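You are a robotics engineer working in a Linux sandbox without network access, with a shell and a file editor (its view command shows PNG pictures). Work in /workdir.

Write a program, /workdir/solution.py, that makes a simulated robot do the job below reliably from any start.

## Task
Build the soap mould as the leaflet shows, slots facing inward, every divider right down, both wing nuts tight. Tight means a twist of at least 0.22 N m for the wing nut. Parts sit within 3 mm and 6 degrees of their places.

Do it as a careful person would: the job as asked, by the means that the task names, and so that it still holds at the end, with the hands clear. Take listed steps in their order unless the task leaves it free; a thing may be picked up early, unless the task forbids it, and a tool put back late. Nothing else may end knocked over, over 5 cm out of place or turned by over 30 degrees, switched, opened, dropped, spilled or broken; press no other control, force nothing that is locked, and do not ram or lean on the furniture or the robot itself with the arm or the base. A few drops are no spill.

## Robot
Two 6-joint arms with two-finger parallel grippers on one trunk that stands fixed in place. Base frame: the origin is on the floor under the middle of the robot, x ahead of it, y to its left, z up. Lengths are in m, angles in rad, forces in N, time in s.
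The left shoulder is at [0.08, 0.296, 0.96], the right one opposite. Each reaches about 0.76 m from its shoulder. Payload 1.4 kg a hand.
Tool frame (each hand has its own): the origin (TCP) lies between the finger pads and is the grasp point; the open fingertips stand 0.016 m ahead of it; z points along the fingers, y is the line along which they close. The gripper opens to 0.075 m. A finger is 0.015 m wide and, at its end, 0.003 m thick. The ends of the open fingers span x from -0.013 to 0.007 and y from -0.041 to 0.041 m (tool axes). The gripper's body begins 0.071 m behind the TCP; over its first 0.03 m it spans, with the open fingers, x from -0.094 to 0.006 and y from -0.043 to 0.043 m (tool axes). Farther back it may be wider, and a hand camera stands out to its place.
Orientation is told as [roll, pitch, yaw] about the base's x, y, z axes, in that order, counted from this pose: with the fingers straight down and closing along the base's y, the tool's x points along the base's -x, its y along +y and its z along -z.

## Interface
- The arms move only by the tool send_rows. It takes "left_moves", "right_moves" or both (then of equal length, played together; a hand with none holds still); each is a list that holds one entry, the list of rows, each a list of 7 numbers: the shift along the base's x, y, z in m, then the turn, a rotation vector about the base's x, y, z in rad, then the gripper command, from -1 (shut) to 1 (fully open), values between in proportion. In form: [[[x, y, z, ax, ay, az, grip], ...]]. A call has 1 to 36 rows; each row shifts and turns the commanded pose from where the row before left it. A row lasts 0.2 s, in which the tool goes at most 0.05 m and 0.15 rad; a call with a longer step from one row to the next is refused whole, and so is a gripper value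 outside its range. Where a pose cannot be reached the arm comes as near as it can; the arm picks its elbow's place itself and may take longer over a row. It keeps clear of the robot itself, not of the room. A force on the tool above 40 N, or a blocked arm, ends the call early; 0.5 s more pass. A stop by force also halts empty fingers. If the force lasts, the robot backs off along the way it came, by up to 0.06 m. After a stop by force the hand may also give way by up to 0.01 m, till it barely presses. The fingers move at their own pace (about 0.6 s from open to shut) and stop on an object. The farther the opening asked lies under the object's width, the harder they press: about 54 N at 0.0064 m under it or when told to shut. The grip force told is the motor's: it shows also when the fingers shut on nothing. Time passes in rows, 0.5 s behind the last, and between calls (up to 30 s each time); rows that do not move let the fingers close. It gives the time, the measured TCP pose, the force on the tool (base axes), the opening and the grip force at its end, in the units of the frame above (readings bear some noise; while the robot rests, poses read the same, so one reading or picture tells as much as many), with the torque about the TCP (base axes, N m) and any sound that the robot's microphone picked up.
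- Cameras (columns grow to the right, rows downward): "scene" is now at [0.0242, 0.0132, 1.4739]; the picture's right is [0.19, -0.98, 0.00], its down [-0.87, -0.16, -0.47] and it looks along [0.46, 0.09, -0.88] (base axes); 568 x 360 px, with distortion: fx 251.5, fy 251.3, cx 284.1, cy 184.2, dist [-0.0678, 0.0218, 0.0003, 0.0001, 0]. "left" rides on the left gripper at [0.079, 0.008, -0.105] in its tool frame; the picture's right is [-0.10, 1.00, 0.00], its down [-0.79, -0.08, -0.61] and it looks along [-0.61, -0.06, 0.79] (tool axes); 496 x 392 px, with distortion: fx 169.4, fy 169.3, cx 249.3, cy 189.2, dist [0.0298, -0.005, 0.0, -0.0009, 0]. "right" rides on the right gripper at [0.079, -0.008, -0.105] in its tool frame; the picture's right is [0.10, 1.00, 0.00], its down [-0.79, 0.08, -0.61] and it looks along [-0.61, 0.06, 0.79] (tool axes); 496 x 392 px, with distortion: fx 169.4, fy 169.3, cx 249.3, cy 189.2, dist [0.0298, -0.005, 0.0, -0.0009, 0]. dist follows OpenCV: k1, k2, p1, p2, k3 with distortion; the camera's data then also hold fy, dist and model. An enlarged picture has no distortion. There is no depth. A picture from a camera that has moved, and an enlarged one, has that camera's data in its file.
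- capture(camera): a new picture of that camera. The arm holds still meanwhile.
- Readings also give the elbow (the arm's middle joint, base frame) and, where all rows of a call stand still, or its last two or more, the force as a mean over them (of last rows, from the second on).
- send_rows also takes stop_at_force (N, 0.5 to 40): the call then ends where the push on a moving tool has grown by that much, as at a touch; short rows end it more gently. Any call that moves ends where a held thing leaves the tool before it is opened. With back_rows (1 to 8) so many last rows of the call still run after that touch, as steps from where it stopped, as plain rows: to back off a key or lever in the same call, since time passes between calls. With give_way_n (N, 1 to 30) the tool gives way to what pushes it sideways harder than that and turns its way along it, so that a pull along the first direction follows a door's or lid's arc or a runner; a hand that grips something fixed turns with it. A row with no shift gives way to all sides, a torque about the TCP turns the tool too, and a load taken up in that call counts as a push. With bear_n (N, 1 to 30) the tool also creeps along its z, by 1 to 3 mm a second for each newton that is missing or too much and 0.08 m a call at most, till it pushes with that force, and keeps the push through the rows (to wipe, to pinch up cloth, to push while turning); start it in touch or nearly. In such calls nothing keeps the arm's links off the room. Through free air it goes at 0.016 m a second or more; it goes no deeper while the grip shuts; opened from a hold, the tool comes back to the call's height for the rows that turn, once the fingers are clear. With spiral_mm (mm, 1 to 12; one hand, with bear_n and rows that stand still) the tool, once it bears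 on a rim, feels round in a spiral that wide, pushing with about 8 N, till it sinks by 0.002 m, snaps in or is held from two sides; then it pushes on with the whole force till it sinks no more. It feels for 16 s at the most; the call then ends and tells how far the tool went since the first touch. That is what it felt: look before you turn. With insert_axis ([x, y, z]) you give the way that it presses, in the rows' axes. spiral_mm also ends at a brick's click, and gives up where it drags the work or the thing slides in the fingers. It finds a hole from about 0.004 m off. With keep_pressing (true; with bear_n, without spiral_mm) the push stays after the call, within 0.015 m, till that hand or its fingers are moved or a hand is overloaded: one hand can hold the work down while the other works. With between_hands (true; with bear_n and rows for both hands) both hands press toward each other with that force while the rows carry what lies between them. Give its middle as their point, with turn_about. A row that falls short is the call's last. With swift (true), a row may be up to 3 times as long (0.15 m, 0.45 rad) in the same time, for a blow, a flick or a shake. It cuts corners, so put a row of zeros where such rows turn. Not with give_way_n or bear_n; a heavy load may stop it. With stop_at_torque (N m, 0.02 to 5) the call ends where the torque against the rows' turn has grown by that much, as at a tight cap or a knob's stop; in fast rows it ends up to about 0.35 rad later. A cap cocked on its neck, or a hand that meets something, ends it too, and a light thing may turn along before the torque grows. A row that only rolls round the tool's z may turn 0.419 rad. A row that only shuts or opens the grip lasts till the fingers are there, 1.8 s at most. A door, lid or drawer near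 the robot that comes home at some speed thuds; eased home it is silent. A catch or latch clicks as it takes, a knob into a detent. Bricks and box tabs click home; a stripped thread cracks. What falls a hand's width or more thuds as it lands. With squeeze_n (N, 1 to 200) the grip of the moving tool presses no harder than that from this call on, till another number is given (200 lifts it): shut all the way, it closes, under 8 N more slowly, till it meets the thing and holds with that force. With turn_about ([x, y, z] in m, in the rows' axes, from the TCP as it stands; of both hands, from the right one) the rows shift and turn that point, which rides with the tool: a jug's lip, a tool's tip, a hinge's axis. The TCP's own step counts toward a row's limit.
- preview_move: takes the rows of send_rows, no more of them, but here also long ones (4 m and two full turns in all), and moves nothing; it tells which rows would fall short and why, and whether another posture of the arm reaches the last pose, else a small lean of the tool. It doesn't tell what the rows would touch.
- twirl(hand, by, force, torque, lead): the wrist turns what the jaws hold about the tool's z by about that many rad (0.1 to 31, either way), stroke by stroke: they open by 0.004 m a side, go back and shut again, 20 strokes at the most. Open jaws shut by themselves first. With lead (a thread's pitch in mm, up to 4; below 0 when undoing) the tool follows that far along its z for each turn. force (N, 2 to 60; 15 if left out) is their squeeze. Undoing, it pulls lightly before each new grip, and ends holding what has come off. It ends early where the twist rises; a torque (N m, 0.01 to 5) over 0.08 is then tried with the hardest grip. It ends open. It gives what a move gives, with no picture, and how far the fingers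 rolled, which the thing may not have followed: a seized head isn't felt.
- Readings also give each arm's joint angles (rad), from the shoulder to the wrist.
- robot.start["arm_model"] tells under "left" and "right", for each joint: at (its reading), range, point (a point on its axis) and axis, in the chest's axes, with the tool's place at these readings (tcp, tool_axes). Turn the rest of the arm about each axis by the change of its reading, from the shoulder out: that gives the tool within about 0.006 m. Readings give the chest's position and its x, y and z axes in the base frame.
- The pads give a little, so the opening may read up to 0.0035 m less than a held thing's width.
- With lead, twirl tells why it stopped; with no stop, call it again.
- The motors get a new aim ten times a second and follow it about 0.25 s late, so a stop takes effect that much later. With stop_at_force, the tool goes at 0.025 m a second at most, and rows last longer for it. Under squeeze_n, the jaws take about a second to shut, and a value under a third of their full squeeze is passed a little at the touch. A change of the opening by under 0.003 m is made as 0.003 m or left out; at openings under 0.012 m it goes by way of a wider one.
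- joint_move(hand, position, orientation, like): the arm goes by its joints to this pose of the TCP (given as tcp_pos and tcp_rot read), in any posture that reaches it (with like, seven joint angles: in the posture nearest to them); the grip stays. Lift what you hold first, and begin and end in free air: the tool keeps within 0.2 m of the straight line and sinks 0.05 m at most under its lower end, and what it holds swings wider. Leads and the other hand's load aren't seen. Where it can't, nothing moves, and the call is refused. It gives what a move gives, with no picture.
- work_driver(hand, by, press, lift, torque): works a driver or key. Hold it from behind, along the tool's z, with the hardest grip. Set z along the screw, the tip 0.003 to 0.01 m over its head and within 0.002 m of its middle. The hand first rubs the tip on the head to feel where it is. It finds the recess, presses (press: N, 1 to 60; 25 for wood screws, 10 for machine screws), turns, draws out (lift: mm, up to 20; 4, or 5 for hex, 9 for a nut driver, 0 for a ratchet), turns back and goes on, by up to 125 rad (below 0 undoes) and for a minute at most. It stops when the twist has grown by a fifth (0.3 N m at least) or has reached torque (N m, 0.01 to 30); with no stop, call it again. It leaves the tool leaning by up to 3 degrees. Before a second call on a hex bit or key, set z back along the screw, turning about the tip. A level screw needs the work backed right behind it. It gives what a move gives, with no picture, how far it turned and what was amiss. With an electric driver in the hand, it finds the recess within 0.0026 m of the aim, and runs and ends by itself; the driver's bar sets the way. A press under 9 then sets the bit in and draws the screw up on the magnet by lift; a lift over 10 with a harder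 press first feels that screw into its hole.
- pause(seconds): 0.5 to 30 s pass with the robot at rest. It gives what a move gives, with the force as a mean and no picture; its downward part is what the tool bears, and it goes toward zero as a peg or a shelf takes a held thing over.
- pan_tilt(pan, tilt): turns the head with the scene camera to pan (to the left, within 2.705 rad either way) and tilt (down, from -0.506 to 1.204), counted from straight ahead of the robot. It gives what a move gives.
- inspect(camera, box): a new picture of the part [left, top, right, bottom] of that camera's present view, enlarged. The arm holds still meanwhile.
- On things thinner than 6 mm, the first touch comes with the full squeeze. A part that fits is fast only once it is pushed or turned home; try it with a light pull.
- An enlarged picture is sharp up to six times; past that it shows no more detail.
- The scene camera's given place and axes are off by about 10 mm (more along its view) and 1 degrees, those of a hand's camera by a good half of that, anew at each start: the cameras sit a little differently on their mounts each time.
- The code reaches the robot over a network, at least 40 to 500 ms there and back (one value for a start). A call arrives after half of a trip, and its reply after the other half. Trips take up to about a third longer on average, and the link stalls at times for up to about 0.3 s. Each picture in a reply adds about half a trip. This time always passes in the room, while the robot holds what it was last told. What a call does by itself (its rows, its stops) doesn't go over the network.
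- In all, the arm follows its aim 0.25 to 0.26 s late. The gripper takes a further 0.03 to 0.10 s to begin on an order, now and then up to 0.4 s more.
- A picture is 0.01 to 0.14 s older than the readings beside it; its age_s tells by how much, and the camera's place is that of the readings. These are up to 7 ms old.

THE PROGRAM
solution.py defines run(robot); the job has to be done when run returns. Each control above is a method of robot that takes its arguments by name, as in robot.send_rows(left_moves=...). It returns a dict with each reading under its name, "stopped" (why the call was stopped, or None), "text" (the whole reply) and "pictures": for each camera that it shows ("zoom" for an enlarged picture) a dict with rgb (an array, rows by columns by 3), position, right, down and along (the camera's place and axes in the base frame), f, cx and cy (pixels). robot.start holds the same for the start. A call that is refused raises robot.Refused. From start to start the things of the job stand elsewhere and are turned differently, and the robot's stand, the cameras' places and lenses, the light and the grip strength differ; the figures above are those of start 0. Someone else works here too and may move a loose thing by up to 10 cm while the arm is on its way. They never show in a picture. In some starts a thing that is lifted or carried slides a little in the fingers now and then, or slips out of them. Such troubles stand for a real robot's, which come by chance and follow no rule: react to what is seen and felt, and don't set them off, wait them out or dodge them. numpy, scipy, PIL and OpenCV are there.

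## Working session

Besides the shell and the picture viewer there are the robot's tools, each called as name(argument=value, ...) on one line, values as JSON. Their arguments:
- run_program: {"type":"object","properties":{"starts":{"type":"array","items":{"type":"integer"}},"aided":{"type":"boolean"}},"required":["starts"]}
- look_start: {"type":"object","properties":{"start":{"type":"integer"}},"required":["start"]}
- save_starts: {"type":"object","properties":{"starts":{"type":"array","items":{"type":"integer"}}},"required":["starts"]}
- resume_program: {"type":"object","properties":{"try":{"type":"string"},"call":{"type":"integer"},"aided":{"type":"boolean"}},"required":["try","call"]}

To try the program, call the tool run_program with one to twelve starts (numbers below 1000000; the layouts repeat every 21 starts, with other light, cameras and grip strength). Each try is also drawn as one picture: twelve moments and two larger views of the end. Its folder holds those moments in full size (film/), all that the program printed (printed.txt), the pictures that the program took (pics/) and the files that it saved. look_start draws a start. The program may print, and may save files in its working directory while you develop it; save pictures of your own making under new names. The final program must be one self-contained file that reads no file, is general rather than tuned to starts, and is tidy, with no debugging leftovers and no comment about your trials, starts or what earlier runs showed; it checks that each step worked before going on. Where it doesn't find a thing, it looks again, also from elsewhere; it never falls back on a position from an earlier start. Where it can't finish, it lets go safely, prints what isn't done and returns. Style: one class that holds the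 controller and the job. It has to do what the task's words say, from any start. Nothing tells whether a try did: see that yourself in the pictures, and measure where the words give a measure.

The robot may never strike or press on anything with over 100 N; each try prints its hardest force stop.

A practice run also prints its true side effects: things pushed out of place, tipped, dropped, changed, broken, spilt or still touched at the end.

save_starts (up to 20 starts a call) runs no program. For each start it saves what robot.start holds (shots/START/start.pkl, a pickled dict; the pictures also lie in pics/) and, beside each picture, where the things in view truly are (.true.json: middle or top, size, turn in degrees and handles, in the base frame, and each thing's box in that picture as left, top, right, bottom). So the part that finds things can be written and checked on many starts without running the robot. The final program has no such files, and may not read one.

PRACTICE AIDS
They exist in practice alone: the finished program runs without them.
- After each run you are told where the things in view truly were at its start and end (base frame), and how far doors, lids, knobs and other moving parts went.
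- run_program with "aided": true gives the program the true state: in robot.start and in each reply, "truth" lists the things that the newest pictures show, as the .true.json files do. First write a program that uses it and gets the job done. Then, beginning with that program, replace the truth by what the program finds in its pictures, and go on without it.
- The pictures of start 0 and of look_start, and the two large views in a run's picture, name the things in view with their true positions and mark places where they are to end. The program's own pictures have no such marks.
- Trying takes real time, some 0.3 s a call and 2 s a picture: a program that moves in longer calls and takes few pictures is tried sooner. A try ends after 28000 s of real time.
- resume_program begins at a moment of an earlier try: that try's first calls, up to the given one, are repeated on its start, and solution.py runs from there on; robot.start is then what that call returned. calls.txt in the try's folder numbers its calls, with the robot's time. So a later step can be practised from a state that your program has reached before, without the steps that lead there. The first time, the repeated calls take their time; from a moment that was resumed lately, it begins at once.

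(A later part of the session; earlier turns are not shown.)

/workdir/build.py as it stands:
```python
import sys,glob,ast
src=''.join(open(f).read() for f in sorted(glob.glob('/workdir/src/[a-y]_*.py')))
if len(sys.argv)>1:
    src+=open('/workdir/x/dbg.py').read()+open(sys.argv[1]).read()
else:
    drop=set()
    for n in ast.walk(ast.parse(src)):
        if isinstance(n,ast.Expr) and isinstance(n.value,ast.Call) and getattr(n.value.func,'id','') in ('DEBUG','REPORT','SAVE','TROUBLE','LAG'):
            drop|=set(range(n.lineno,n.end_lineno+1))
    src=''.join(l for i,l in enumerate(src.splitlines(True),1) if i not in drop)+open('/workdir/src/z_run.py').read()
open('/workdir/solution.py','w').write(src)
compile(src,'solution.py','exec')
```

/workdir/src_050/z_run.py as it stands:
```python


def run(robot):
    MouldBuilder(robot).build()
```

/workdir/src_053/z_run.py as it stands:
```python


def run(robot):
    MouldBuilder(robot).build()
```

View /workdir/runs/055_start30/film.png

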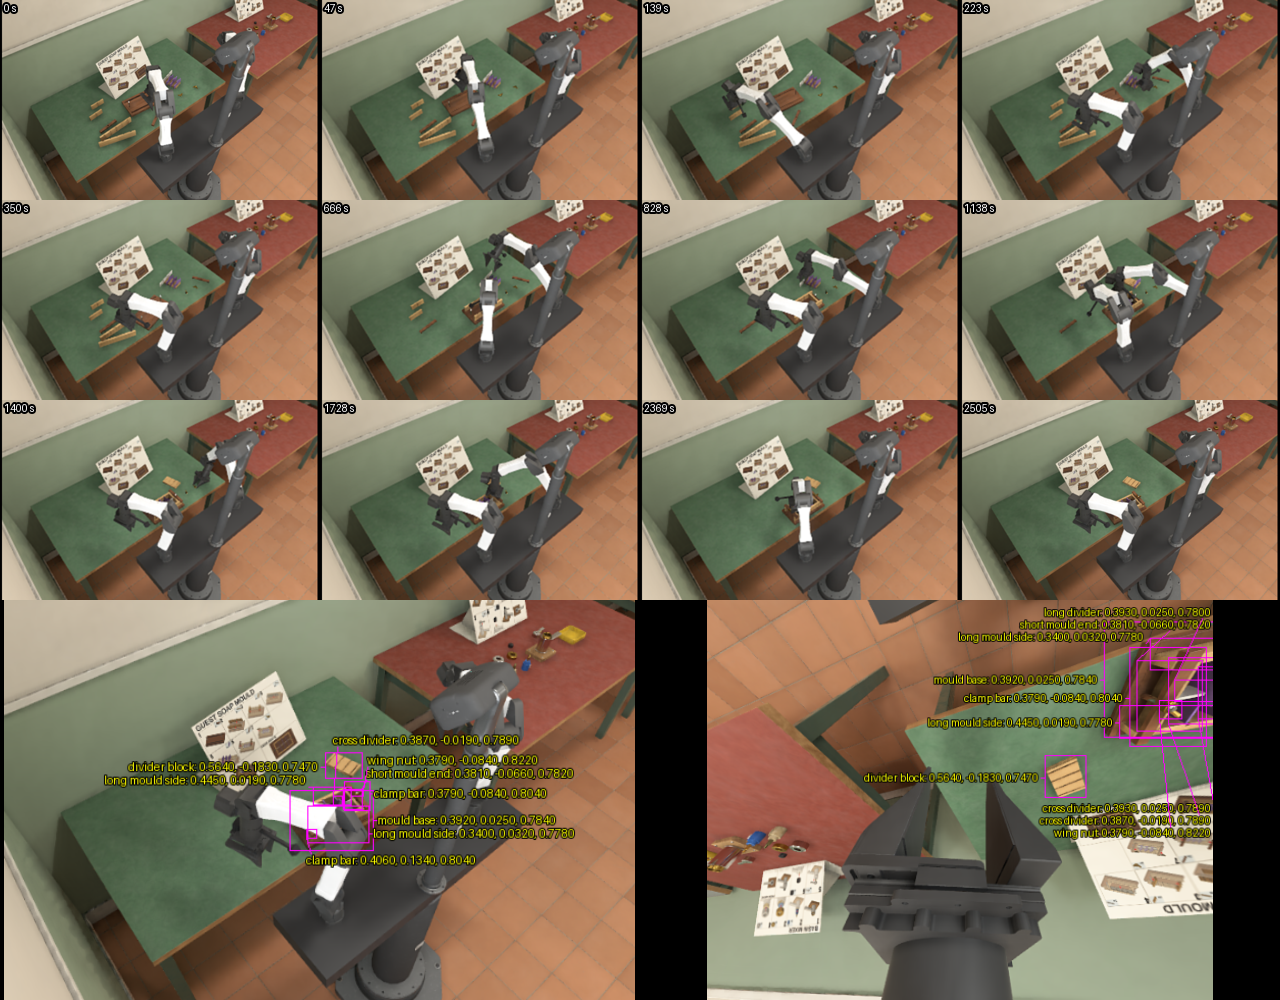

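```bash
cd /workdir && python3 build.py && wc -l solution.py && awk 'length>120' solution.py | wc -l && grep -nE "DEBUG|REPORT|SAVE\(|TROUBLE|LAG\(|truth|pickle|open\(" solution.py; python3 -m pyflakes solution.py 2>&1 | head; cp solution.py final_056.py; rm -rf src_056; cp -r src src_056; head -30 solution.py; diff final_053.py final_056.py
```

```text
2120 solution.py
0
python3.13: No module named pyflakes
"""Builds the guest soap mould with two arms, guided by the hand cameras."""
from contextlib import suppress
from functools import lru_cache
from itertools import product
from types import SimpleNamespace as Record

import cv2
import numpy as np
from numpy.linalg import inv, norm
from scipy.optimize import least_squares
from scipy.spatial import ConvexHull
from scipy.spatial.distance import cdist
from scipy.spatial.transform import Rotation
from scipy.stats import siegelslopes

MM = 1e-3
DEG = np.pi / 180
TABLE, TABLE_WIDTH = 0.74, 1.28
TABLE_GREEN = np.array([98.0, 115.0, 90.0])
UP = np.array([0.0, 0.0, 1.0])
FINGERS_DOWN = np.diag([-1.0, 1.0, -1.0])
GREEN, GREY, WHITE, LIGHT, DARK, GOLD, PURPLE, PALE = (1 << bit for bit in range(8))
COLOURS = (GREEN, GREY, WHITE, LIGHT, DARK, GOLD, PURPLE)
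ALSO_LOOKS = {GOLD: LIGHT | WHITE, WHITE: PALE, LIGHT: PALE}
Setback = RuntimeError


# ------------------------------------------------------------------ poses

def turn(vector):
983a984,993
>     def bulges(self, arm, goal):
>         """How far the way to a posture may swing outward, the best first: a nut is carried round the open cells."""
>         def cells_passed(bulge):
>             way = np.linspace(self.posture(arm), goal, 25)
>             way += np.outer(np.interp(range(25), (0, 4, 20, 24), (0, bulge, bulge, 0)), STRETCHED - CARRY)
>             track = apply(inv(self.base.pose), forward(arm.chain, way)[:, :3, 3])
>             return (np.abs(track[:, :2]) < 0.08).all(1).sum()
> 
>         return sorted((0, 0.5, 0.9, 1.3, 1.7), key=cells_passed) if arm.load and arm.load.shape is NUT else [0]
> 
999c1009
<         for shares in sorted(product((0, 0.15, 0.4, 1), repeat=2), key=sum):
---
>         for bulge, shares in product(self.bulges(arm, goal), sorted(product((0, 0.15, 0.4, 1), repeat=2), key=sum)):
1000a1011
>             vias[1:1] = np.linspace(*vias, 7)[[1, 5]] + bulge * (STRETCHED - CARRY)
1996,2004c2007,2023
<         friction, start = np.clip(np.median(idle), 0.04, 0.15), self.base.pose
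<         for step in np.arange(yaw(), STROKE[-1], -8 * DEG):
<             self.slide(arm, *self.turning(seat, height, [step - 8 * DEG], tool), pace=0.2)
<             twist = self.twist(arm) - friction
<             if twist > TIGHT + 0.02:
<                 self.look(arm, self.base, doubt=(4 * MM, 4 * DEG))
<                 spun = abs(wrap(yaw_of(self.base.pose) - yaw_of(start))) > 4 * DEG
<                 if twist > TIGHT + 0.12 or spun:
<                     return True
---
>         steps = np.arange(yaw(), STROKE[-1], -8 * DEG) - 8 * DEG
>         return self.tighten(arm, [self.turning(seat, height, [step], tool)[0] for step in steps], np.median(idle))
> 
>     def tighten(self, arm, tools, friction):
>         """Turns the held nut on, pose by pose, until it is well over tight. Says whether it got there.
> 
>         The more the mould turns along on the table, the harder the hand bears down on it.
>         """
>         start, spun = yaw_of(self.base.pose), 0
>         for tool in tools:
>             self.slide(arm, raised(tool, -min(4 + 3 * spun / DEG, 14) * MM), pace=0.2)
>             twist = self.twist(arm) - np.clip(friction, 0.04, 0.15)
>             if twist > TIGHT - 0.05:
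>                 self.look(arm, self.base, doubt=(5 * MM, 4 * DEG))
>                 spun = abs(wrap(yaw_of(self.base.pose) - start))
>             if twist > TIGHT + (0.12 if spun < 15 * DEG else 0.03):
>                 return True
```

run_program(starts=[84,85,86,87,88,89,90,91,92,114,115,125])

```text
start 84: the program ran to its end; ended at 1894 s after 967 calls; force stops 0; side effects: none; picture: runs/056_start84/film.png
truly, at the start (base frame, m): mould base middle [0.509, 0.13, 0.784], turned -90.0 degrees; long mould side middle [0.327, 0.382, 0.764], turned 92.0 degrees; short mould end middle [0.462, 0.316, 0.76], turned -31.0 degrees; clamp bar middle [0.351, 0.126, 0.748], turned 139.0 degrees; long mould side middle [0.65, 0.533, 0.764], turned 178.0 degrees; short mould end middle [0.625, 0.277, 0.76], turned -76.0 degrees; clamp bar middle [0.539, 0.411, 0.748], turned 6.0 degrees; long divider middle [0.584, -0.161, 0.764], turned -58.0 degrees; cross divider middle [0.498, -0.215, 0.773], turned -58.0 degrees; cross divider middle [0.526, -0.197, 0.773], turned -58.0 degrees; cross divider middle [0.555, -0.179, 0.773], turned -58.0 degrees; wing nut middle [0.384, 0.007, 0.747], turned 160.0 degrees; wing nut middle [0.429, -0.157, 0.747], turned -32.0 degrees; divider block middle [0.541, -0.188, 0.747], turned -58.0 degrees
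truly, at the end (base frame, m): mould base middle [0.359, 0.033, 0.784], turned -89.0 degrees; long mould side middle [0.306, 0.031, 0.778], turned -88.0 degrees; short mould end middle [0.362, -0.059, 0.782], turned 2.0 degrees; clamp bar middle [0.356, 0.143, 0.804], turned 92.0 degrees; long mould side middle [0.412, 0.035, 0.778], turned 91.0 degrees; short mould end middle [0.357, 0.125, 0.782], turned -179.0 degrees; clamp bar middle [0.362, -0.077, 0.804], turned -88.0 degrees; long divider middle [0.359, 0.033, 0.78], turned 91.0 degrees; cross divider middle [0.359, 0.078, 0.789], turned 2.0 degrees; cross divider middle [0.359, 0.033, 0.789], turned -178.0 degrees; cross divider middle [0.361, -0.011, 0.789], turned -178.0 degrees; wing nut middle [0.362, -0.077, 0.822], turned -109.0 degrees; wing nut middle [0.356, 0.143, 0.822], turned 160.0 degrees; divider block middle [0.539, -0.189, 0.747], turned -57.0 degrees
The mould is built.

start 85: the program ran to its end; ended at 2097 s after 1092 calls; force stops 0; side effects: none; picture: runs/056_start85/film.png
truly, at the start (base frame, m): mould base middle [0.51, -0.091, 0.784], turned -113.0 degrees; long mould side middle [0.313, 0.275, 0.764], turned -84.0 degrees; short mould end middle [0.439, 0.193, 0.76], turned 66.0 degrees; clamp bar middle [0.296, -0.113, 0.748], turned 33.0 degrees; long mould side middle [0.37, 0.213, 0.764], turned 84.0 degrees; short mould end middle [0.457, 0.092, 0.76], turned 173.0 degrees; clamp bar middle [0.496, 0.324, 0.748], turned -39.0 degrees; long divider middle [0.396, -0.409, 0.764], turned -120.0 degrees; cross divider middle [0.308, -0.357, 0.773], turned -120.0 degrees; cross divider middle [0.337, -0.374, 0.773], turned -120.0 degrees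; cross divider middle [0.367, -0.391, 0.773], turned -120.0 degrees; wing nut middle [0.297, -0.27, 0.747], turned 98.0 degrees; wing nut middle [0.297, -0.505, 0.747], turned -168.0 degrees; divider block middle [0.352, -0.383, 0.747], turned -120.0 degrees
truly, at the end (base frame, m): mould base middle [0.366, -0.028, 0.784], turned -87.0 degrees; long mould side middle [0.313, -0.031, 0.778], turned -87.0 degrees; short mould end middle [0.372, -0.119, 0.782], turned 3.0 degrees; clamp bar middle [0.372, -0.137, 0.804], turned 94.0 degrees; long mould side middle [0.42, -0.024, 0.778], turned 93.0 degrees; short mould end middle [0.361, 0.064, 0.782], turned -177.0 degrees; clamp bar middle [0.36, 0.082, 0.804], turned -86.0 degrees; long divider middle [0.366, -0.028, 0.78], turned -87.0 degrees; cross divider middle [0.364, 0.017, 0.789], turned -177.0 degrees; cross divider middle [0.367, -0.028, 0.789], turned -177.0 degrees; cross divider middle [0.369, -0.072, 0.789], turned -177.0 degrees; wing nut middle [0.373, -0.137, 0.822], turned 65.0 degrees; wing nut middle [0.36, 0.082, 0.822], turned -3.0 degrees; divider block middle [0.351, -0.382, 0.747], turned -119.0 degrees
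Setback: the wing nut is no longer in its place.
Setback: the wing nut is not where it seemed to be.
The mould is built.

start 86: the program ran to its end; ended at 2369 s after 959 calls; force stops 0; side effects: none; picture: runs/056_start86/film.png
truly, at the start (base frame, m): mould base middle [0.484, 0.043, 0.784], turned -67.0 degrees; long mould side middle [0.331, 0.45, 0.764], turned -87.0 degrees; short mould end middle [0.461, 0.245, 0.76], turned 172.0 degrees; clamp bar middle [0.296, 0.04, 0.748], turned -28.0 degrees; long mould side middle [0.375, 0.37, 0.764], turned 90.0 degrees; short mould end middle [0.531, 0.402, 0.76], turned 175.0 degrees; clamp bar middle [0.483, 0.304, 0.748], turned 89.0 degrees; long divider middle [0.531, -0.248, 0.764], turned -106.0 degrees; cross divider middle [0.433, -0.22, 0.773], turned -106.0 degrees; cross divider middle [0.466, -0.229, 0.773], turned -106.0 degrees; cross divider middle [0.498, -0.238, 0.773], turned -106.0 degrees; wing nut middle [0.322, -0.099, 0.747], turned 31.0 degrees; wing nut middle [0.363, -0.262, 0.747], turned -178.0 degrees; divider block middle [0.482, -0.234, 0.747], turned -106.0 degrees
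truly, at the end (base frame, m): mould base middle [0.349, 0.005, 0.784], turned -93.0 degrees; long mould side middle [0.402, 0.002, 0.778], turned 87.0 degrees; short mould end middle [0.353, 0.097, 0.782], turned 177.0 degrees; clamp bar middle [0.354, 0.114, 0.804], turned -92.0 degrees; long mould side middle [0.295, 0.007, 0.778], turned -93.0 degrees; short mould end middle [0.343, -0.087, 0.782], turned -3.0 degrees; clamp bar middle [0.343, -0.106, 0.804], turned 87.0 degrees; long divider middle [0.348, 0.005, 0.78], turned -93.0 degrees; cross divider middle [0.351, 0.049, 0.789], turned 177.0 degrees; cross divider middle [0.348, 0.005, 0.789], turned 177.0 degrees; cross divider middle [0.346, -0.04, 0.789], turned 177.0 degrees; wing nut middle [0.354, 0.115, 0.822], turned -34.0 degrees; wing nut middle [0.343, -0.105, 0.822], turned 70.0 degrees; divider block middle [0.481, -0.234, 0.747], turned -106.0 degrees
The mould is built.

start 87: the program ran to its end; ended at 2043 s after 1050 calls; force stops 0; side effects: none; picture: runs/056_start87/film.png
truly, at the start (base frame, m): mould base middle [0.559, 0.067, 0.784], turned 100.0 degrees; long mould side middle [0.349, 0.492, 0.764], turned 87.0 degrees; short mould end middle [0.513, 0.309, 0.76], turned -157.0 degrees; clamp bar middle [0.367, 0.098, 0.748], turned -18.0 degrees; long mould side middle [0.405, 0.33, 0.764], turned -83.0 degrees; short mould end middle [0.624, 0.283, 0.76], turned -60.0 degrees; clamp bar middle [0.559, 0.427, 0.748], turned -13.0 degrees; long divider middle [0.578, -0.242, 0.764], turned -64.0 degrees; cross divider middle [0.486, -0.286, 0.773], turned -64.0 degrees; cross divider middle [0.517, -0.271, 0.773], turned -64.0 degrees; cross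 divider middle [0.547, -0.257, 0.773], turned -64.0 degrees; wing nut middle [0.415, -0.088, 0.747], turned -81.0 degrees; wing nut middle [0.335, -0.309, 0.747], turned -109.0 degrees; divider block middle [0.532, -0.264, 0.747], turned -64.0 degrees
truly, at the end (base frame, m): mould base middle [0.364, -0.007, 0.784], turned 85.0 degrees; long mould side middle [0.312, -0.002, 0.778], turned -95.0 degrees; short mould end middle [0.373, 0.085, 0.782], turned 175.0 degrees; clamp bar middle [0.374, 0.103, 0.804], turned 85.0 degrees; long mould side middle [0.418, -0.011, 0.778], turned 85.0 degrees; short mould end middle [0.357, -0.098, 0.782], turned -5.0 degrees; clamp bar middle [0.355, -0.116, 0.804], turned -95.0 degrees; long divider middle [0.365, -0.006, 0.78], turned 85.0 degrees; cross divider middle [0.368, 0.038, 0.789], turned -5.0 degrees; cross divider middle [0.365, -0.006, 0.789], turned -5.0 degrees; cross divider middle [0.361, -0.05, 0.789], turned 175.0 degrees; wing nut middle [0.374, 0.103, 0.822], turned -23.0 degrees; wing nut middle [0.355, -0.116, 0.822], turned -112.0 degrees; divider block middle [0.528, -0.266, 0.747], turned -64.0 degrees
The mould is built.

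start 88: the program ran to its end; ended at 2031 s after 1051 calls; force stops 0; side effects: none; picture: runs/056_start88/film.png
truly, at the start (base frame, m): mould base middle [0.581, 0.178, 0.784], turned 94.0 degrees; long mould side middle [0.386, 0.482, 0.764], turned 93.0 degrees; short mould end middle [0.428, 0.183, 0.76], turned 106.0 degrees; clamp bar middle [0.423, -0.092, 0.748], turned 175.0 degrees; long mould side middle [0.457, 0.382, 0.764], turned 84.0 degrees; short mould end middle [0.554, 0.383, 0.76], turned 59.0 degrees; clamp bar middle [0.711, 0.425, 0.748], turned -31.0 degrees; long divider middle [0.58, -0.145, 0.764], turned -74.0 degrees; cross divider middle [0.482, -0.174, 0.773], turned -74.0 degrees; cross divider middle [0.515, -0.164, 0.773], turned -74.0 degrees; cross divider middle [0.547, -0.155, 0.773], turned -74.0 degrees; wing nut middle [0.44, 0.034, 0.747], turned 110.0 degrees; wing nut middle [0.33, -0.118, 0.747], turned 136.0 degrees; divider block middle [0.531, -0.16, 0.747], turned -74.0 degrees
truly, at the end (base frame, m): mould base middle [0.363, 0.091, 0.784], turned 93.0 degrees; long mould side middle [0.416, 0.094, 0.778], turned 93.0 degrees; short mould end middle [0.359, 0.183, 0.782], turned -177.0 degrees; clamp bar middle [0.368, -0.019, 0.804], turned 93.0 degrees; long mould side middle [0.31, 0.089, 0.778], turned -87.0 degrees; short mould end middle [0.367, -0.001, 0.782], turned 3.0 degrees; clamp bar middle [0.358, 0.201, 0.804], turned -87.0 degrees; long divider middle [0.363, 0.091, 0.78], turned 92.0 degrees; cross divider middle [0.36, 0.135, 0.789], turned 3.0 degrees; cross divider middle [0.362, 0.092, 0.789], turned -177.0 degrees; cross divider middle [0.365, 0.047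, 0.789], turned 3.0 degrees; wing nut middle [0.358, 0.201, 0.822], turned -165.0 degrees; wing nut middle [0.368, -0.018, 0.822], turned -100.0 degrees; divider block middle [0.534, -0.159, 0.747], turned -74.0 degrees
The mould is built.

start 89: the program ran to its end; ended at 2165 s after 1021 calls; force stops 0; side effects: none; picture: runs/056_start89/film.png
truly, at the start (base frame, m): mould base middle [0.494, -0.119, 0.784], turned 94.0 degrees; long mould side middle [0.315, 0.237, 0.764], turned 81.0 degrees; short mould end middle [0.503, 0.114, 0.76], turned -91.0 degrees; clamp bar middle [0.329, -0.003, 0.748], turned 149.0 degrees; long mould side middle [0.401, 0.253, 0.764], turned -109.0 degrees; short mould end middle [0.632, 0.16, 0.76], turned -51.0 degrees; clamp bar middle [0.588, 0.327, 0.748], turned -25.0 degrees; long divider middle [0.531, -0.419, 0.764], turned -104.0 degrees; cross divider middle [0.432, -0.395, 0.773], turned -104.0 degrees; cross divider middle [0.465, -0.403, 0.773], turned -104.0 degrees; cross divider middle [0.498, -0.411, 0.773], turned -104.0 degrees; wing nut middle [0.318, -0.158, 0.747], turned -92.0 degrees; wing nut middle [0.314, -0.296, 0.747], turned 149.0 degrees; divider block middle [0.482, -0.407, 0.747], turned -104.0 degrees
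truly, at the end (base frame, m): mould base middle [0.36, -0.061, 0.784], turned 89.0 degrees; long mould side middle [0.413, -0.062, 0.778], turned 89.0 degrees; short mould end middle [0.362, 0.031, 0.782], turned 179.0 degrees; clamp bar middle [0.362, 0.048, 0.804], turned 89.0 degrees; long mould side middle [0.307, -0.06, 0.778], turned -91.0 degrees; short mould end middle [0.359, -0.153, 0.782], turned -1.0 degrees; clamp bar middle [0.358, -0.171, 0.804], turned 90.0 degrees; long divider middle [0.36, -0.061, 0.78], turned 89.0 degrees; cross divider middle [0.361, -0.017, 0.789], turned -1.0 degrees; cross divider middle [0.36, -0.061, 0.789], turned 179.0 degrees; cross divider middle [0.359, -0.105, 0.789], turned 179.0 degrees; wing nut middle [0.362, 0.049, 0.822], turned -97.0 degrees; wing nut middle [0.358, -0.171, 0.822], turned -124.0 degrees; divider block middle [0.48, -0.406, 0.747], turned -104.0 degrees
The mould is built.

start 90: the program ran to its end; ended at 2126 s after 1030 calls; force stops 0; side effects: none; picture: runs/056_start90/film.png
truly, at the start (base frame, m): mould base middle [0.606, 0.121, 0.784], turned 99.0 degrees; long mould side middle [0.416, 0.419, 0.764], turned -94.0 degrees; short mould end middle [0.565, 0.299, 0.76], turned -9.0 degrees; clamp bar middle [0.414, 0.038, 0.748], turned -117.0 degrees; long mould side middle [0.583, 0.376, 0.764], turned -178.0 degrees; short mould end middle [0.405, 0.158, 0.76], turned 69.0 degrees; clamp bar middle [0.559, 0.481, 0.748], turned -93.0 degrees; long divider middle [0.576, -0.235, 0.764], turned -70.0 degrees; cross divider middle [0.48, -0.27, 0.773], turned -70.0 degrees; cross divider middle [0.512, -0.258, 0.773], turned -70.0 degrees; cross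 divider middle [0.544, -0.247, 0.773], turned -70.0 degrees; wing nut middle [0.465, -0.058, 0.747], turned 33.0 degrees; wing nut middle [0.411, -0.196, 0.747], turned -159.0 degrees; divider block middle [0.528, -0.253, 0.747], turned -70.0 degrees
truly, at the end (base frame, m): mould base middle [0.41, 0.012, 0.784], turned 88.0 degrees; long mould side middle [0.463, 0.009, 0.778], turned 88.0 degrees; short mould end middle [0.408, -0.08, 0.782], turned -2.0 degrees; clamp bar middle [0.407, -0.099, 0.804], turned 88.0 degrees; long mould side middle [0.357, 0.013, 0.778], turned -92.0 degrees; short mould end middle [0.414, 0.103, 0.782], turned 178.0 degrees; clamp bar middle [0.414, 0.121, 0.804], turned -92.0 degrees; long divider middle [0.411, 0.011, 0.78], turned 88.0 degrees; cross divider middle [0.412, 0.055, 0.789], turned -2.0 degrees; cross divider middle [0.411, 0.011, 0.789], turned -2.0 degrees; cross divider middle [0.409, -0.033, 0.789], turned -2.0 degrees; wing nut middle [0.414, 0.122, 0.822], turned 145.0 degrees; wing nut middle [0.406, -0.098, 0.822], turned -110.0 degrees; divider block middle [0.524, -0.254, 0.747], turned -71.0 degrees
The mould is built.

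start 91: the program ran to its end; ended at 2080 s after 990 calls; force stops 0; side effects: none; picture: runs/056_start91/film.png
truly, at the start (base frame, m): mould base middle [0.531, -0.055, 0.784], turned -100.0 degrees; long mould side middle [0.323, 0.32, 0.764], turned 102.0 degrees; short mould end middle [0.477, 0.233, 0.76], turned 35.0 degrees; clamp bar middle [0.358, -0.087, 0.748], turned 19.0 degrees; long mould side middle [0.557, 0.165, 0.764], turned 1.0 degrees; short mould end middle [0.327, 0.076, 0.76], turned 48.0 degrees; clamp bar middle [0.6, 0.273, 0.748], turned 174.0 degrees; long divider middle [0.572, -0.316, 0.764], turned -74.0 degrees; cross divider middle [0.474, -0.344, 0.773], turned -74.0 degrees; cross divider middle [0.507, -0.335, 0.773], turned -74.0 degrees; cross divider middle [0.539, -0.325, 0.773], turned -74.0 degrees; wing nut middle [0.366, -0.386, 0.747], turned 176.0 degrees; wing nut middle [0.371, -0.504, 0.747], turned -147.0 degrees; divider block middle [0.523, -0.33, 0.747], turned -74.0 degrees
truly, at the end (base frame, m): mould base middle [0.361, -0.021, 0.784], turned -90.0 degrees; long mould side middle [0.414, -0.02, 0.778], turned 90.0 degrees; short mould end middle [0.362, -0.113, 0.782], turned 1.0 degrees; clamp bar middle [0.362, -0.131, 0.804], turned -89.0 degrees; long mould side middle [0.308, -0.022, 0.778], turned -90.0 degrees; short mould end middle [0.361, 0.071, 0.782], turned -180.0 degrees; clamp bar middle [0.361, 0.088, 0.804], turned -89.0 degrees; long divider middle [0.361, -0.021, 0.78], turned 90.0 degrees; cross divider middle [0.361, 0.024, 0.789], turned 1.0 degrees; cross divider middle [0.361, -0.021, 0.789], turned 0.0 degrees; cross divider middle [0.361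, -0.066, 0.789], turned -179.0 degrees; wing nut middle [0.362, -0.131, 0.822], turned 73.0 degrees; wing nut middle [0.36, 0.089, 0.822], turned 148.0 degrees; divider block middle [0.52, -0.331, 0.747], turned -73.0 degrees
The mould is built.

start 92: the program ran to its end; ended at 2040 s after 1088 calls; force stops 0; side effects: none; picture: runs/056_start92/film.png
truly, at the start (base frame, m): mould base middle [0.466, 0.128, 0.784], turned 90.0 degrees; long mould side middle [0.327, 0.284, 0.764], turned -106.0 degrees; short mould end middle [0.656, 0.478, 0.76], turned -177.0 degrees; clamp bar middle [0.303, 0.009, 0.748], turned 176.0 degrees; long mould side middle [0.41, 0.407, 0.764], turned 86.0 degrees; short mould end middle [0.512, 0.337, 0.76], turned -178.0 degrees; clamp bar middle [0.649, 0.369, 0.748], turned -16.0 degrees; long divider middle [0.604, -0.189, 0.764], turned -123.0 degrees; cross divider middle [0.518, -0.134, 0.773], turned -123.0 degrees; cross divider middle [0.546, -0.152, 0.773], turned -123.0 degrees; cross divider middle [0.575, -0.171, 0.773], turned -123.0 degrees; wing nut middle [0.398, -0.089, 0.747], turned 41.0 degrees; wing nut middle [0.42, -0.218, 0.747], turned 72.0 degrees; divider block middle [0.561, -0.161, 0.747], turned -123.0 degrees
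truly, at the end (base frame, m): mould base middle [0.352, 0.003, 0.784], turned 87.0 degrees; long mould side middle [0.405, 0.0, 0.778], turned 87.0 degrees; short mould end middle [0.347, -0.089, 0.782], turned -3.0 degrees; clamp bar middle [0.346, -0.108, 0.804], turned 87.0 degrees; long mould side middle [0.299, 0.005, 0.778], turned -93.0 degrees; short mould end middle [0.357, 0.094, 0.782], turned 177.0 degrees; clamp bar middle [0.358, 0.112, 0.804], turned -93.0 degrees; long divider middle [0.352, 0.002, 0.78], turned -93.0 degrees; cross divider middle [0.355, 0.047, 0.789], turned 177.0 degrees; cross divider middle [0.352, 0.003, 0.789], turned 177.0 degrees; cross divider middle [0.35, -0.042, 0.789], turned 177.0 degrees; wing nut middle [0.358, 0.112, 0.822], turned -44.0 degrees; wing nut middle [0.346, -0.107, 0.822], turned -110.0 degrees
Setback: the wing nut is no longer in its place.
The mould is built.

start 114: the program ran to its end; ended at 2038 s after 1037 calls; force stops 0; side effects: none; picture: runs/056_start114/film.png
truly, at the start (base frame, m): mould base middle [0.545, 0.106, 0.784], turned 84.0 degrees; long mould side middle [0.388, 0.424, 0.764], turned -106.0 degrees; short mould end middle [0.645, 0.436, 0.76], turned 95.0 degrees; clamp bar middle [0.372, 0.122, 0.748], turned 31.0 degrees; long mould side middle [0.458, 0.392, 0.764], turned 93.0 degrees; short mould end middle [0.721, 0.38, 0.76], turned 93.0 degrees; clamp bar middle [0.519, 0.417, 0.748], turned 7.0 degrees; long divider middle [0.612, -0.168, 0.764], turned -72.0 degrees; cross divider middle [0.515, -0.199, 0.773], turned -72.0 degrees; cross divider middle [0.547, -0.189, 0.773], turned -72.0 degrees; cross divider middle [0.58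, -0.178, 0.773], turned -72.0 degrees; wing nut middle [0.425, -0.152, 0.747], turned 78.0 degrees; wing nut middle [0.41, -0.293, 0.747], turned -153.0 degrees; divider block middle [0.564, -0.183, 0.747], turned -72.0 degrees
truly, at the end (base frame, m): mould base middle [0.412, 0.051, 0.784], turned 89.0 degrees; long mould side middle [0.466, 0.051, 0.778], turned 89.0 degrees; short mould end middle [0.414, 0.143, 0.782], turned 179.0 degrees; clamp bar middle [0.411, -0.059, 0.804], turned 89.0 degrees; long mould side middle [0.359, 0.052, 0.778], turned -91.0 degrees; short mould end middle [0.412, -0.041, 0.782], turned -1.0 degrees; clamp bar middle [0.414, 0.16, 0.804], turned -90.0 degrees; long divider middle [0.413, 0.051, 0.78], turned 89.0 degrees; cross divider middle [0.414, 0.096, 0.789], turned 180.0 degrees; cross divider middle [0.413, 0.051, 0.789], turned -1.0 degrees; cross divider middle [0.412, 0.007, 0.789], turned -1.0 degrees; wing nut middle [0.414, 0.161, 0.822], turned 102.0 degrees; wing nut middle [0.411, -0.059, 0.822], turned -107.0 degrees; divider block middle [0.562, -0.177, 0.747], turned -84.0 degrees
Setback: the jaws did not get round the cross divider.
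The mould is built.

start 115: the program ran to its end; ended at 2812 s after 1451 calls; force stops 0; side effects: none; picture: runs/056_start115/film.png
truly, at the start (base frame, m): mould base middle [0.465, -0.114, 0.784], turned -92.0 degrees; long mould side middle [0.467, 0.287, 0.764], turned -94.0 degrees; short mould end middle [0.691, 0.075, 0.76], turned -113.0 degrees; clamp bar middle [0.421, 0.14, 0.748], turned -175.0 degrees; long mould side middle [0.532, 0.237, 0.764], turned 95.0 degrees; short mould end middle [0.405, 0.301, 0.76], turned 65.0 degrees; clamp bar middle [0.685, 0.204, 0.748], turned 48.0 degrees; long divider middle [0.685, -0.37, 0.764], turned -96.0 degrees; cross divider middle [0.584, -0.359, 0.773], turned -96.0 degrees; cross divider middle [0.618, -0.363, 0.773], turned -96.0 degrees; cross divider middle [0.652, -0.366, 0.773], turned -96.0 degrees; wing nut middle [0.5, -0.374, 0.747], turned -165.0 degrees; wing nut middle [0.514, -0.502, 0.747], turned 151.0 degrees
truly, at the end (base frame, m): mould base middle [0.431, 0.009, 0.784], turned -100.0 degrees; long mould side middle [0.379, 0.018, 0.778], turned -100.0 degrees; short mould end middle [0.415, -0.082, 0.782], turned -10.0 degrees; clamp bar middle [0.452, 0.117, 0.804], turned -100.0 degrees; long mould side middle [0.483, 0.0, 0.778], turned 80.0 degrees; short mould end middle [0.448, 0.099, 0.782], turned 170.0 degrees; clamp bar middle [0.412, -0.099, 0.804], turned 80.0 degrees; long divider middle [0.432, 0.008, 0.78], turned 80.0 degrees; cross divider middle [0.44, 0.052, 0.789], turned 170.0 degrees; cross divider middle [0.432, 0.008, 0.789], turned -10.0 degrees; cross divider middle [0.424, -0.036, 0.789], turned -10.0 degrees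; wing nut middle [0.412, -0.099, 0.822], turned 53.0 degrees; wing nut middle [0.451, 0.117, 0.822], turned 39.0 degrees
Setback: the divider block is not where it was pulled to.
Setback: the clamp bar would not go in.
Setback: the clamp bar would not go in.
Setback: the jaws did not get round the wing nut.
The mould is built.

start 125: the program ran to its end; ended at 2070 s after 1048 calls; force stops 0; side effects: none; picture: runs/056_start125/film.png
truly, at the start (base frame, m): mould base middle [0.582, -0.024, 0.784], turned -98.0 degrees; long mould side middle [0.479, 0.318, 0.764], turned 96.0 degrees; short mould end middle [0.405, 0.045, 0.76], turned -3.0 degrees; clamp bar middle [0.392, -0.005, 0.748], turned 104.0 degrees; long mould side middle [0.409, 0.301, 0.764], turned 93.0 degrees; short mould end middle [0.575, 0.394, 0.76], turned 131.0 degrees; clamp bar middle [0.591, 0.223, 0.748], turned -16.0 degrees; long divider middle [0.614, -0.348, 0.764], turned -113.0 degrees; cross divider middle [0.52, -0.308, 0.773], turned -113.0 degrees; cross divider middle [0.551, -0.321, 0.773], turned -113.0 degrees; cross divider middle [0.583, -0.334, 0.773], turned -113.0 degrees; wing nut middle [0.457, -0.25, 0.747], turned 10.0 degrees; wing nut middle [0.405, -0.388, 0.747], turned 1.0 degrees; divider block middle [0.567, -0.328, 0.747], turned -113.0 degrees
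truly, at the end (base frame, m): mould base middle [0.358, 0.007, 0.784], turned -89.0 degrees; long mould side middle [0.305, 0.005, 0.778], turned -89.0 degrees; short mould end middle [0.356, 0.099, 0.782], turned -179.0 degrees; clamp bar middle [0.361, -0.103, 0.804], turned 92.0 degrees; long mould side middle [0.411, 0.008, 0.778], turned 91.0 degrees; short mould end middle [0.36, -0.085, 0.782], turned 1.0 degrees; clamp bar middle [0.356, 0.117, 0.804], turned 92.0 degrees; long divider middle [0.358, 0.006, 0.78], turned -89.0 degrees; cross divider middle [0.357, 0.051, 0.789], turned -179.0 degrees; cross divider middle [0.358, 0.007, 0.789], turned -178.0 degrees; cross divider middle [0.358, -0.038, 0.789], turned 1.0 degrees; wing nut middle [0.356, 0.117, 0.822], turned 149.0 degrees; wing nut middle [0.36, -0.103, 0.822], turned 68.0 degrees; divider block middle [0.565, -0.327, 0.747], turned -113.0 degrees
Setback: the clamp bar is no longer in its place.
The mould is built.
```

```bash
cd /workdir && cat endcheck.py && ls e0*.txt && head -c 900 e053.txt; echo; ls runs/056_start84; tail -25 runs/056_start84/calls.txt | cut -c1-260
```

```text
import sys, numpy as np
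# per line: start | base, side, end, bar, side, end, bar, long, 3 cross, 2 nuts as x y z(mm) yaw
SEATS={'side':[(0,-53,778,0),(0,53,778,180)],'end':[(92,0,782,90),(-92,0,782,-90)],'bar':[(110,0,804,0),(-110,0,804,0)],
'long':[(0,0,780,0)],'cross':[(44.5,0,789,90),(0,0,789,90),(-44.5,0,789,90)],'nut':[(110,0,822,0),(-110,0,822,0)]}
K='side end bar side end bar long cross cross cross nut nut'.split()
for line in open(sys.argv[1]):
    n,rest=line.split('|'); rows=[list(map(float,r.split())) for r in rest.split(',')]
    b=rows[0]; a=np.radians(b[3]); R=np.array([[np.cos(a),np.sin(a)],[-np.sin(a),np.cos(a)]])
    wd=wa=0; used=set()
    for k,r in zip(K,rows[1:],strict=True):
        p=np.r_[R@(np.array(r[:2])-b[:2]),r[2]]
        s=min(SEATS[k],key=lambda s:np.linalg.norm(p-s[:3])); used.add((k,s))
        per=360 if k in('side','end') else 180
        wd=max(wd,np.linalg.norm(p-s[:3]))
        if k!='nut': wa=max(wa,abs((r[3]-b[3]-s[3]+per/2)%per-per/2))
    print(n,'seats',len(used),'worst mm %.1f'%wd,'deg %.0f'%wa)
e051.txt
e052.txt

calls.txt
film
film.png
pics
printed.txt
solution.py
943 1865.3 s send_rows
944 1866.3 s send_rows
945 1867.3 s send_rows
946 1867.3 s inspect
947 1870.0 s send_rows
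948 1871.0 s send_rows
949 1871.9 s send_rows
950 1872.9 s send_rows
951 1873.0 s inspect
952 1875.7 s send_rows
953 1876.6 s send_rows
954 1877.6 s send_rows
955 1878.6 s send_rows
956 1878.6 s inspect
957 1881.3 s send_rows
958 1882.3 s send_rows
959 1883.4 s send_rows
960 1884.4 s send_rows
961 1884.4 s inspect
962 1886.2 s send_rows
963 1887.2 s send_rows
964 1889.2 s send_rows
965 1890.4 s send_rows
966 1893.2 s send_rows
967 1894.0 s joint_movehead: cannot open 'e053.txt' for reading: No such file or directory
```

View /workdir/runs/056_start115/film.png

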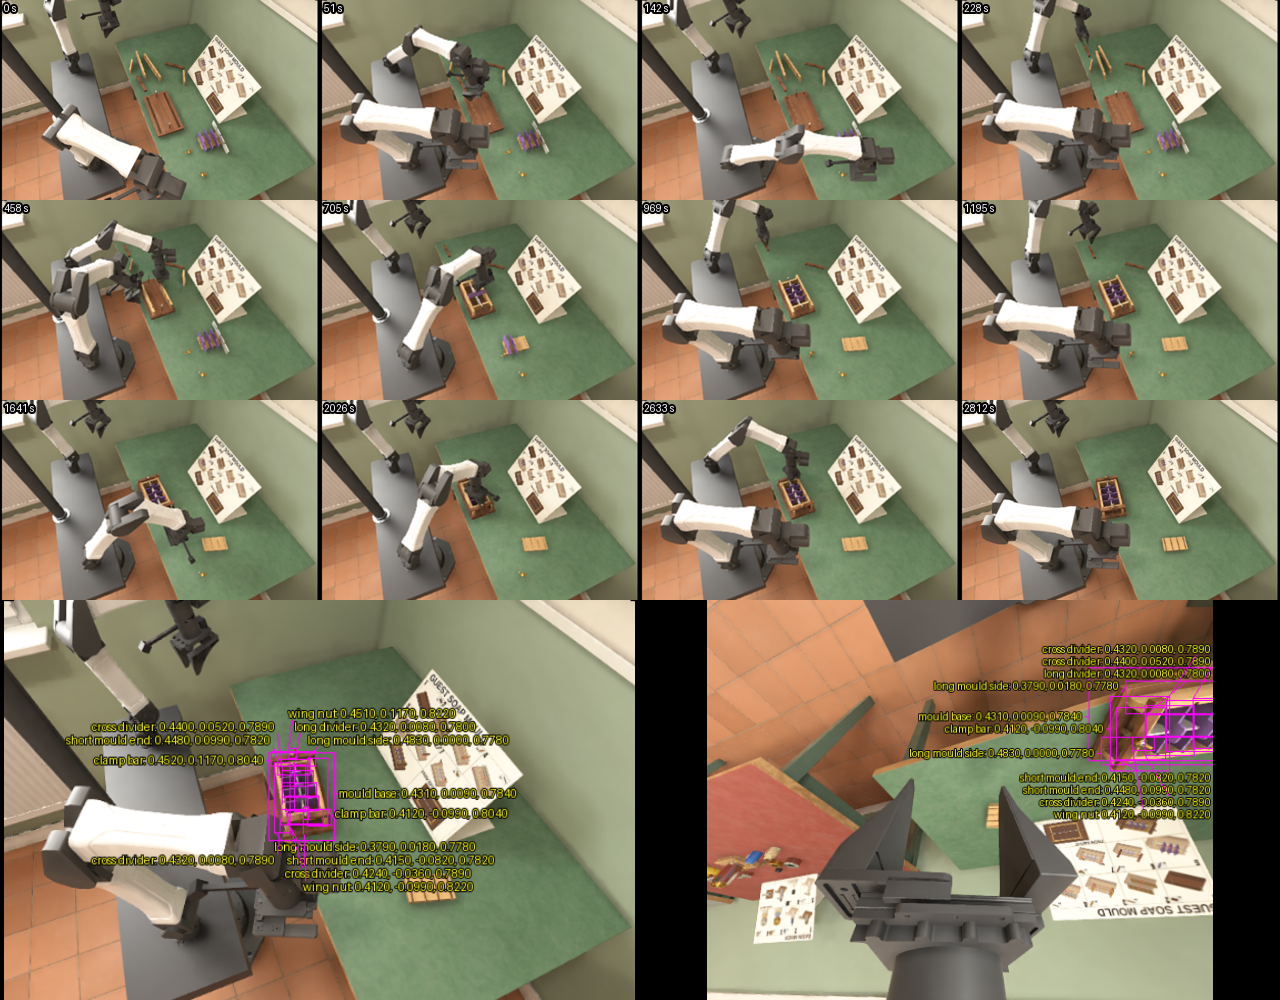

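```bash
cd /workdir && cat > e056.txt <<'E'
84|359 33 784 -89,306 31 778 -88,362 -59 782 2,356 143 804 92,412 35 778 91,357 125 782 -179,362 -77 804 -88,359 33 780 91,359 78 789 2,359 33 789 -178,361 -11 789 -178,362 -77 822 -109,356 143 822 160
85|366 -28 784 -87,313 -31 778 -87,372 -119 782 3,372 -137 804 94,420 -24 778 93,361 64 782 -177,360 82 804 -86,366 -28 780 -87,364 17 789 -177,367 -28 789 -177,369 -72 789 -177,373 -137 822 65,360 82 822 -3
86|349 5 784 -93,402 2 778 87,353 97 782 177,354 114 804 -92,295 7 778 -93,343 -87 782 -3,343 -106 804 87,348 5 780 -93,351 49 789 177,348 5 789 177,346 -40 789 177,354 115 822 -34,343 -105 822 70
87|364 -7 784 85,312 -2 778 -95,373 85 782 175,374 103 804 85,418 -11 778 85,357 -98 782 -5,355 -116 804 -95,365 -6 780 85,368 38 789 -5,365 -6 789 -5,361 -50 789 175,374 103 822 -23,355 -116 822 -112
88|363 91 784 93,416 94 778 93,359 183 782 -177,368 -19 804 93,310 89 778 -87,367 -1 782 3,358 201 804 -87,363 91 780 92,360 135 789 3,362 92 789 -177,365 47 789 3,358 201 822 -165,368 -18 822 -100
89|360 -61 784 89,413 -62 778 89,362 31 782 179,362 48 804 89,307 -60 778 -91,359 -153 782 -1,358 -171 804 90,360 -61 780 89,361 -17 789 -1,360 -61 789 179,359 -105 789 179,362 49 822 -97,358 -171 822 -124
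90|410 12 784 88,463 9 778 88,408 -80 782 -2,407 -99 804 88,357 13 778 -92,414 103 782 178,414 121 804 -92,411 11 780 88,412 55 789 -2,411 11 789 -2,409 -33 789 -2,414 122 822 145,406 -98 822 -110
91|361 -21 784 -90,414 -20 778 90,362 -113 782 1,362 -131 804 -89,308 -22 778 -90,361 71 782 -180,361 88 804 -89,361 -21 780 90,361 24 789 1,361 -21 789 0,361 -66 789 -179,362 -131 822 73,360 89 822 148
92|352 3 784 87,405 0 778 87,347 -89 782 -3,346 -108 804 87,299 5 778 -93,357 94 782 177,358 112 804 -93,352 2 780 -93,355 47 789 177,352 3 789 177,350 -42 789 177,358 112 822 -44,346 -107 822 -110
114|412 51 784 89,466 51 778 89,414 143 782 179,411 -59 804 89,359 52 778 -91,412 -41 782 -1,414 160 804 -90,413 51 780 89,414 96 789 180,413 51 789 -1,412 7 789 -1,414 161 822 102,411 -59 822 -107
115|431 9 784 -100,379 18 778 -100,415 -82 782 -10,452 117 804 -100,483 0 778 80,448 99 782 170,412 -99 804 80,432 8 780 80,440 52 789 170,432 8 789 -10,424 -36 789 -10,412 -99 822 53,451 117 822 39
125|358 7 784 -89,305 5 778 -89,356 99 782 -179,361 -103 804 92,411 8 778 91,360 -85 782 1,356 117 804 92,358 6 780 -89,357 51 789 -179,358 7 789 -178,358 -38 789 1,356 117 822 149,360 -103 822 68
E
python3 endcheck.py e056.txt; for d in runs/056_start*; do echo "== $d"; cat $d/printed.txt; cmp $d/solution.py solution.py; done; cat pm.py; grep -n "no longer in its place\|not where it seemed\|slipped\|slid " solution.py
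```

```text
84 seats 12 worst mm 1.4 deg 1
85 seats 12 worst mm 1.6 deg 1
86 seats 12 worst mm 1.3 deg 1
87 seats 12 worst mm 1.6 deg 0
88 seats 12 worst mm 1.4 deg 1
89 seats 12 worst mm 1.0 deg 1
90 seats 12 worst mm 1.5 deg 0
91 seats 12 worst mm 1.0 deg 1
92 seats 12 worst mm 1.2 deg 0
114 seats 12 worst mm 1.6 deg 1
115 seats 12 worst mm 1.9 deg 0
125 seats 12 worst mm 1.1 deg 1
== runs/056_start114
Setback: the jaws did not get round the cross divider.
The mould is built.
== runs/056_start115
Setback: the divider block is not where it was pulled to.
Setback: the clamp bar would not go in.
Setback: the clamp bar would not go in.
Setback: the jaws did not get round the wing nut.
The mould is built.
== runs/056_start125
Setback: the clamp bar is no longer in its place.
The mould is built.
== runs/056_start84
The mould is built.
== runs/056_start85
Setback: the wing nut is no longer in its place.
Setback: the wing nut is not where it seemed to be.
The mould is built.
== runs/056_start86
The mould is built.
== runs/056_start87
The mould is built.
== runs/056_start88
The mould is built.
== runs/056_start89
The mould is built.
== runs/056_start90
The mould is built.
== runs/056_start91
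The mould is built.
== runs/056_start92
Setback: the wing nut is no longer in its place.
The mould is built.
"""montage of a run's own pictures by call number: python3 pm.py run start cols call ..."""
import sys,cv2,glob,os,numpy as np
r,s,cols=int(sys.argv[1]),sys.argv[2],int(sys.argv[3]); ims=[]; d=f'runs/{r:03d}_start{s}'
fs=sorted((f for f in glob.glob(d+'/pics/*.png') if not os.path.basename(f).startswith('000')),key=lambda f:int(os.path.basename(f).split('_')[0]))
cs=[l.split()[0] for l in open(d+'/calls.txt') if 'inspect' in l or 'capture' in l]
print(len(fs),len(cs)); M=dict(zip(cs,fs))
for k in sys.argv[4:]:
    im=cv2.imread(M[k]); sc=min(320/im.shape[1],250/im.shape[0])
    im=cv2.resize(im,None,fx=sc,fy=sc,interpolation=cv2.INTER_AREA); cv2.putText(im,k,(3,16),0,0.6,(0,255,255),2); ims.append(im)
W=np.zeros((252*((len(ims)+cols-1)//cols),322*cols,3),np.uint8)
for k,i in enumerate(ims): W[(k//cols)*252:(k//cols)*252+i.shape[0],(k%cols)*322:(k%cols)*322+i.shape[1]]=i
cv2.imwrite('v/m.png',W)
540:    """Poses of a shape, each turned about its middle by some yaws and slid along its length."""
915:                raise Setback(f"the {arm.load.shape.name} slipped out of the jaws")
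1335:            raise Setback(f"the {root.shape.name} is not where it seemed to be")
1479:            raise Setback(f"the {part.shape.name} is no longer in its place")
1822:            raise Setback("the base is no longer in its place")
2038:                raise Setback("the base is no longer in its place")
```

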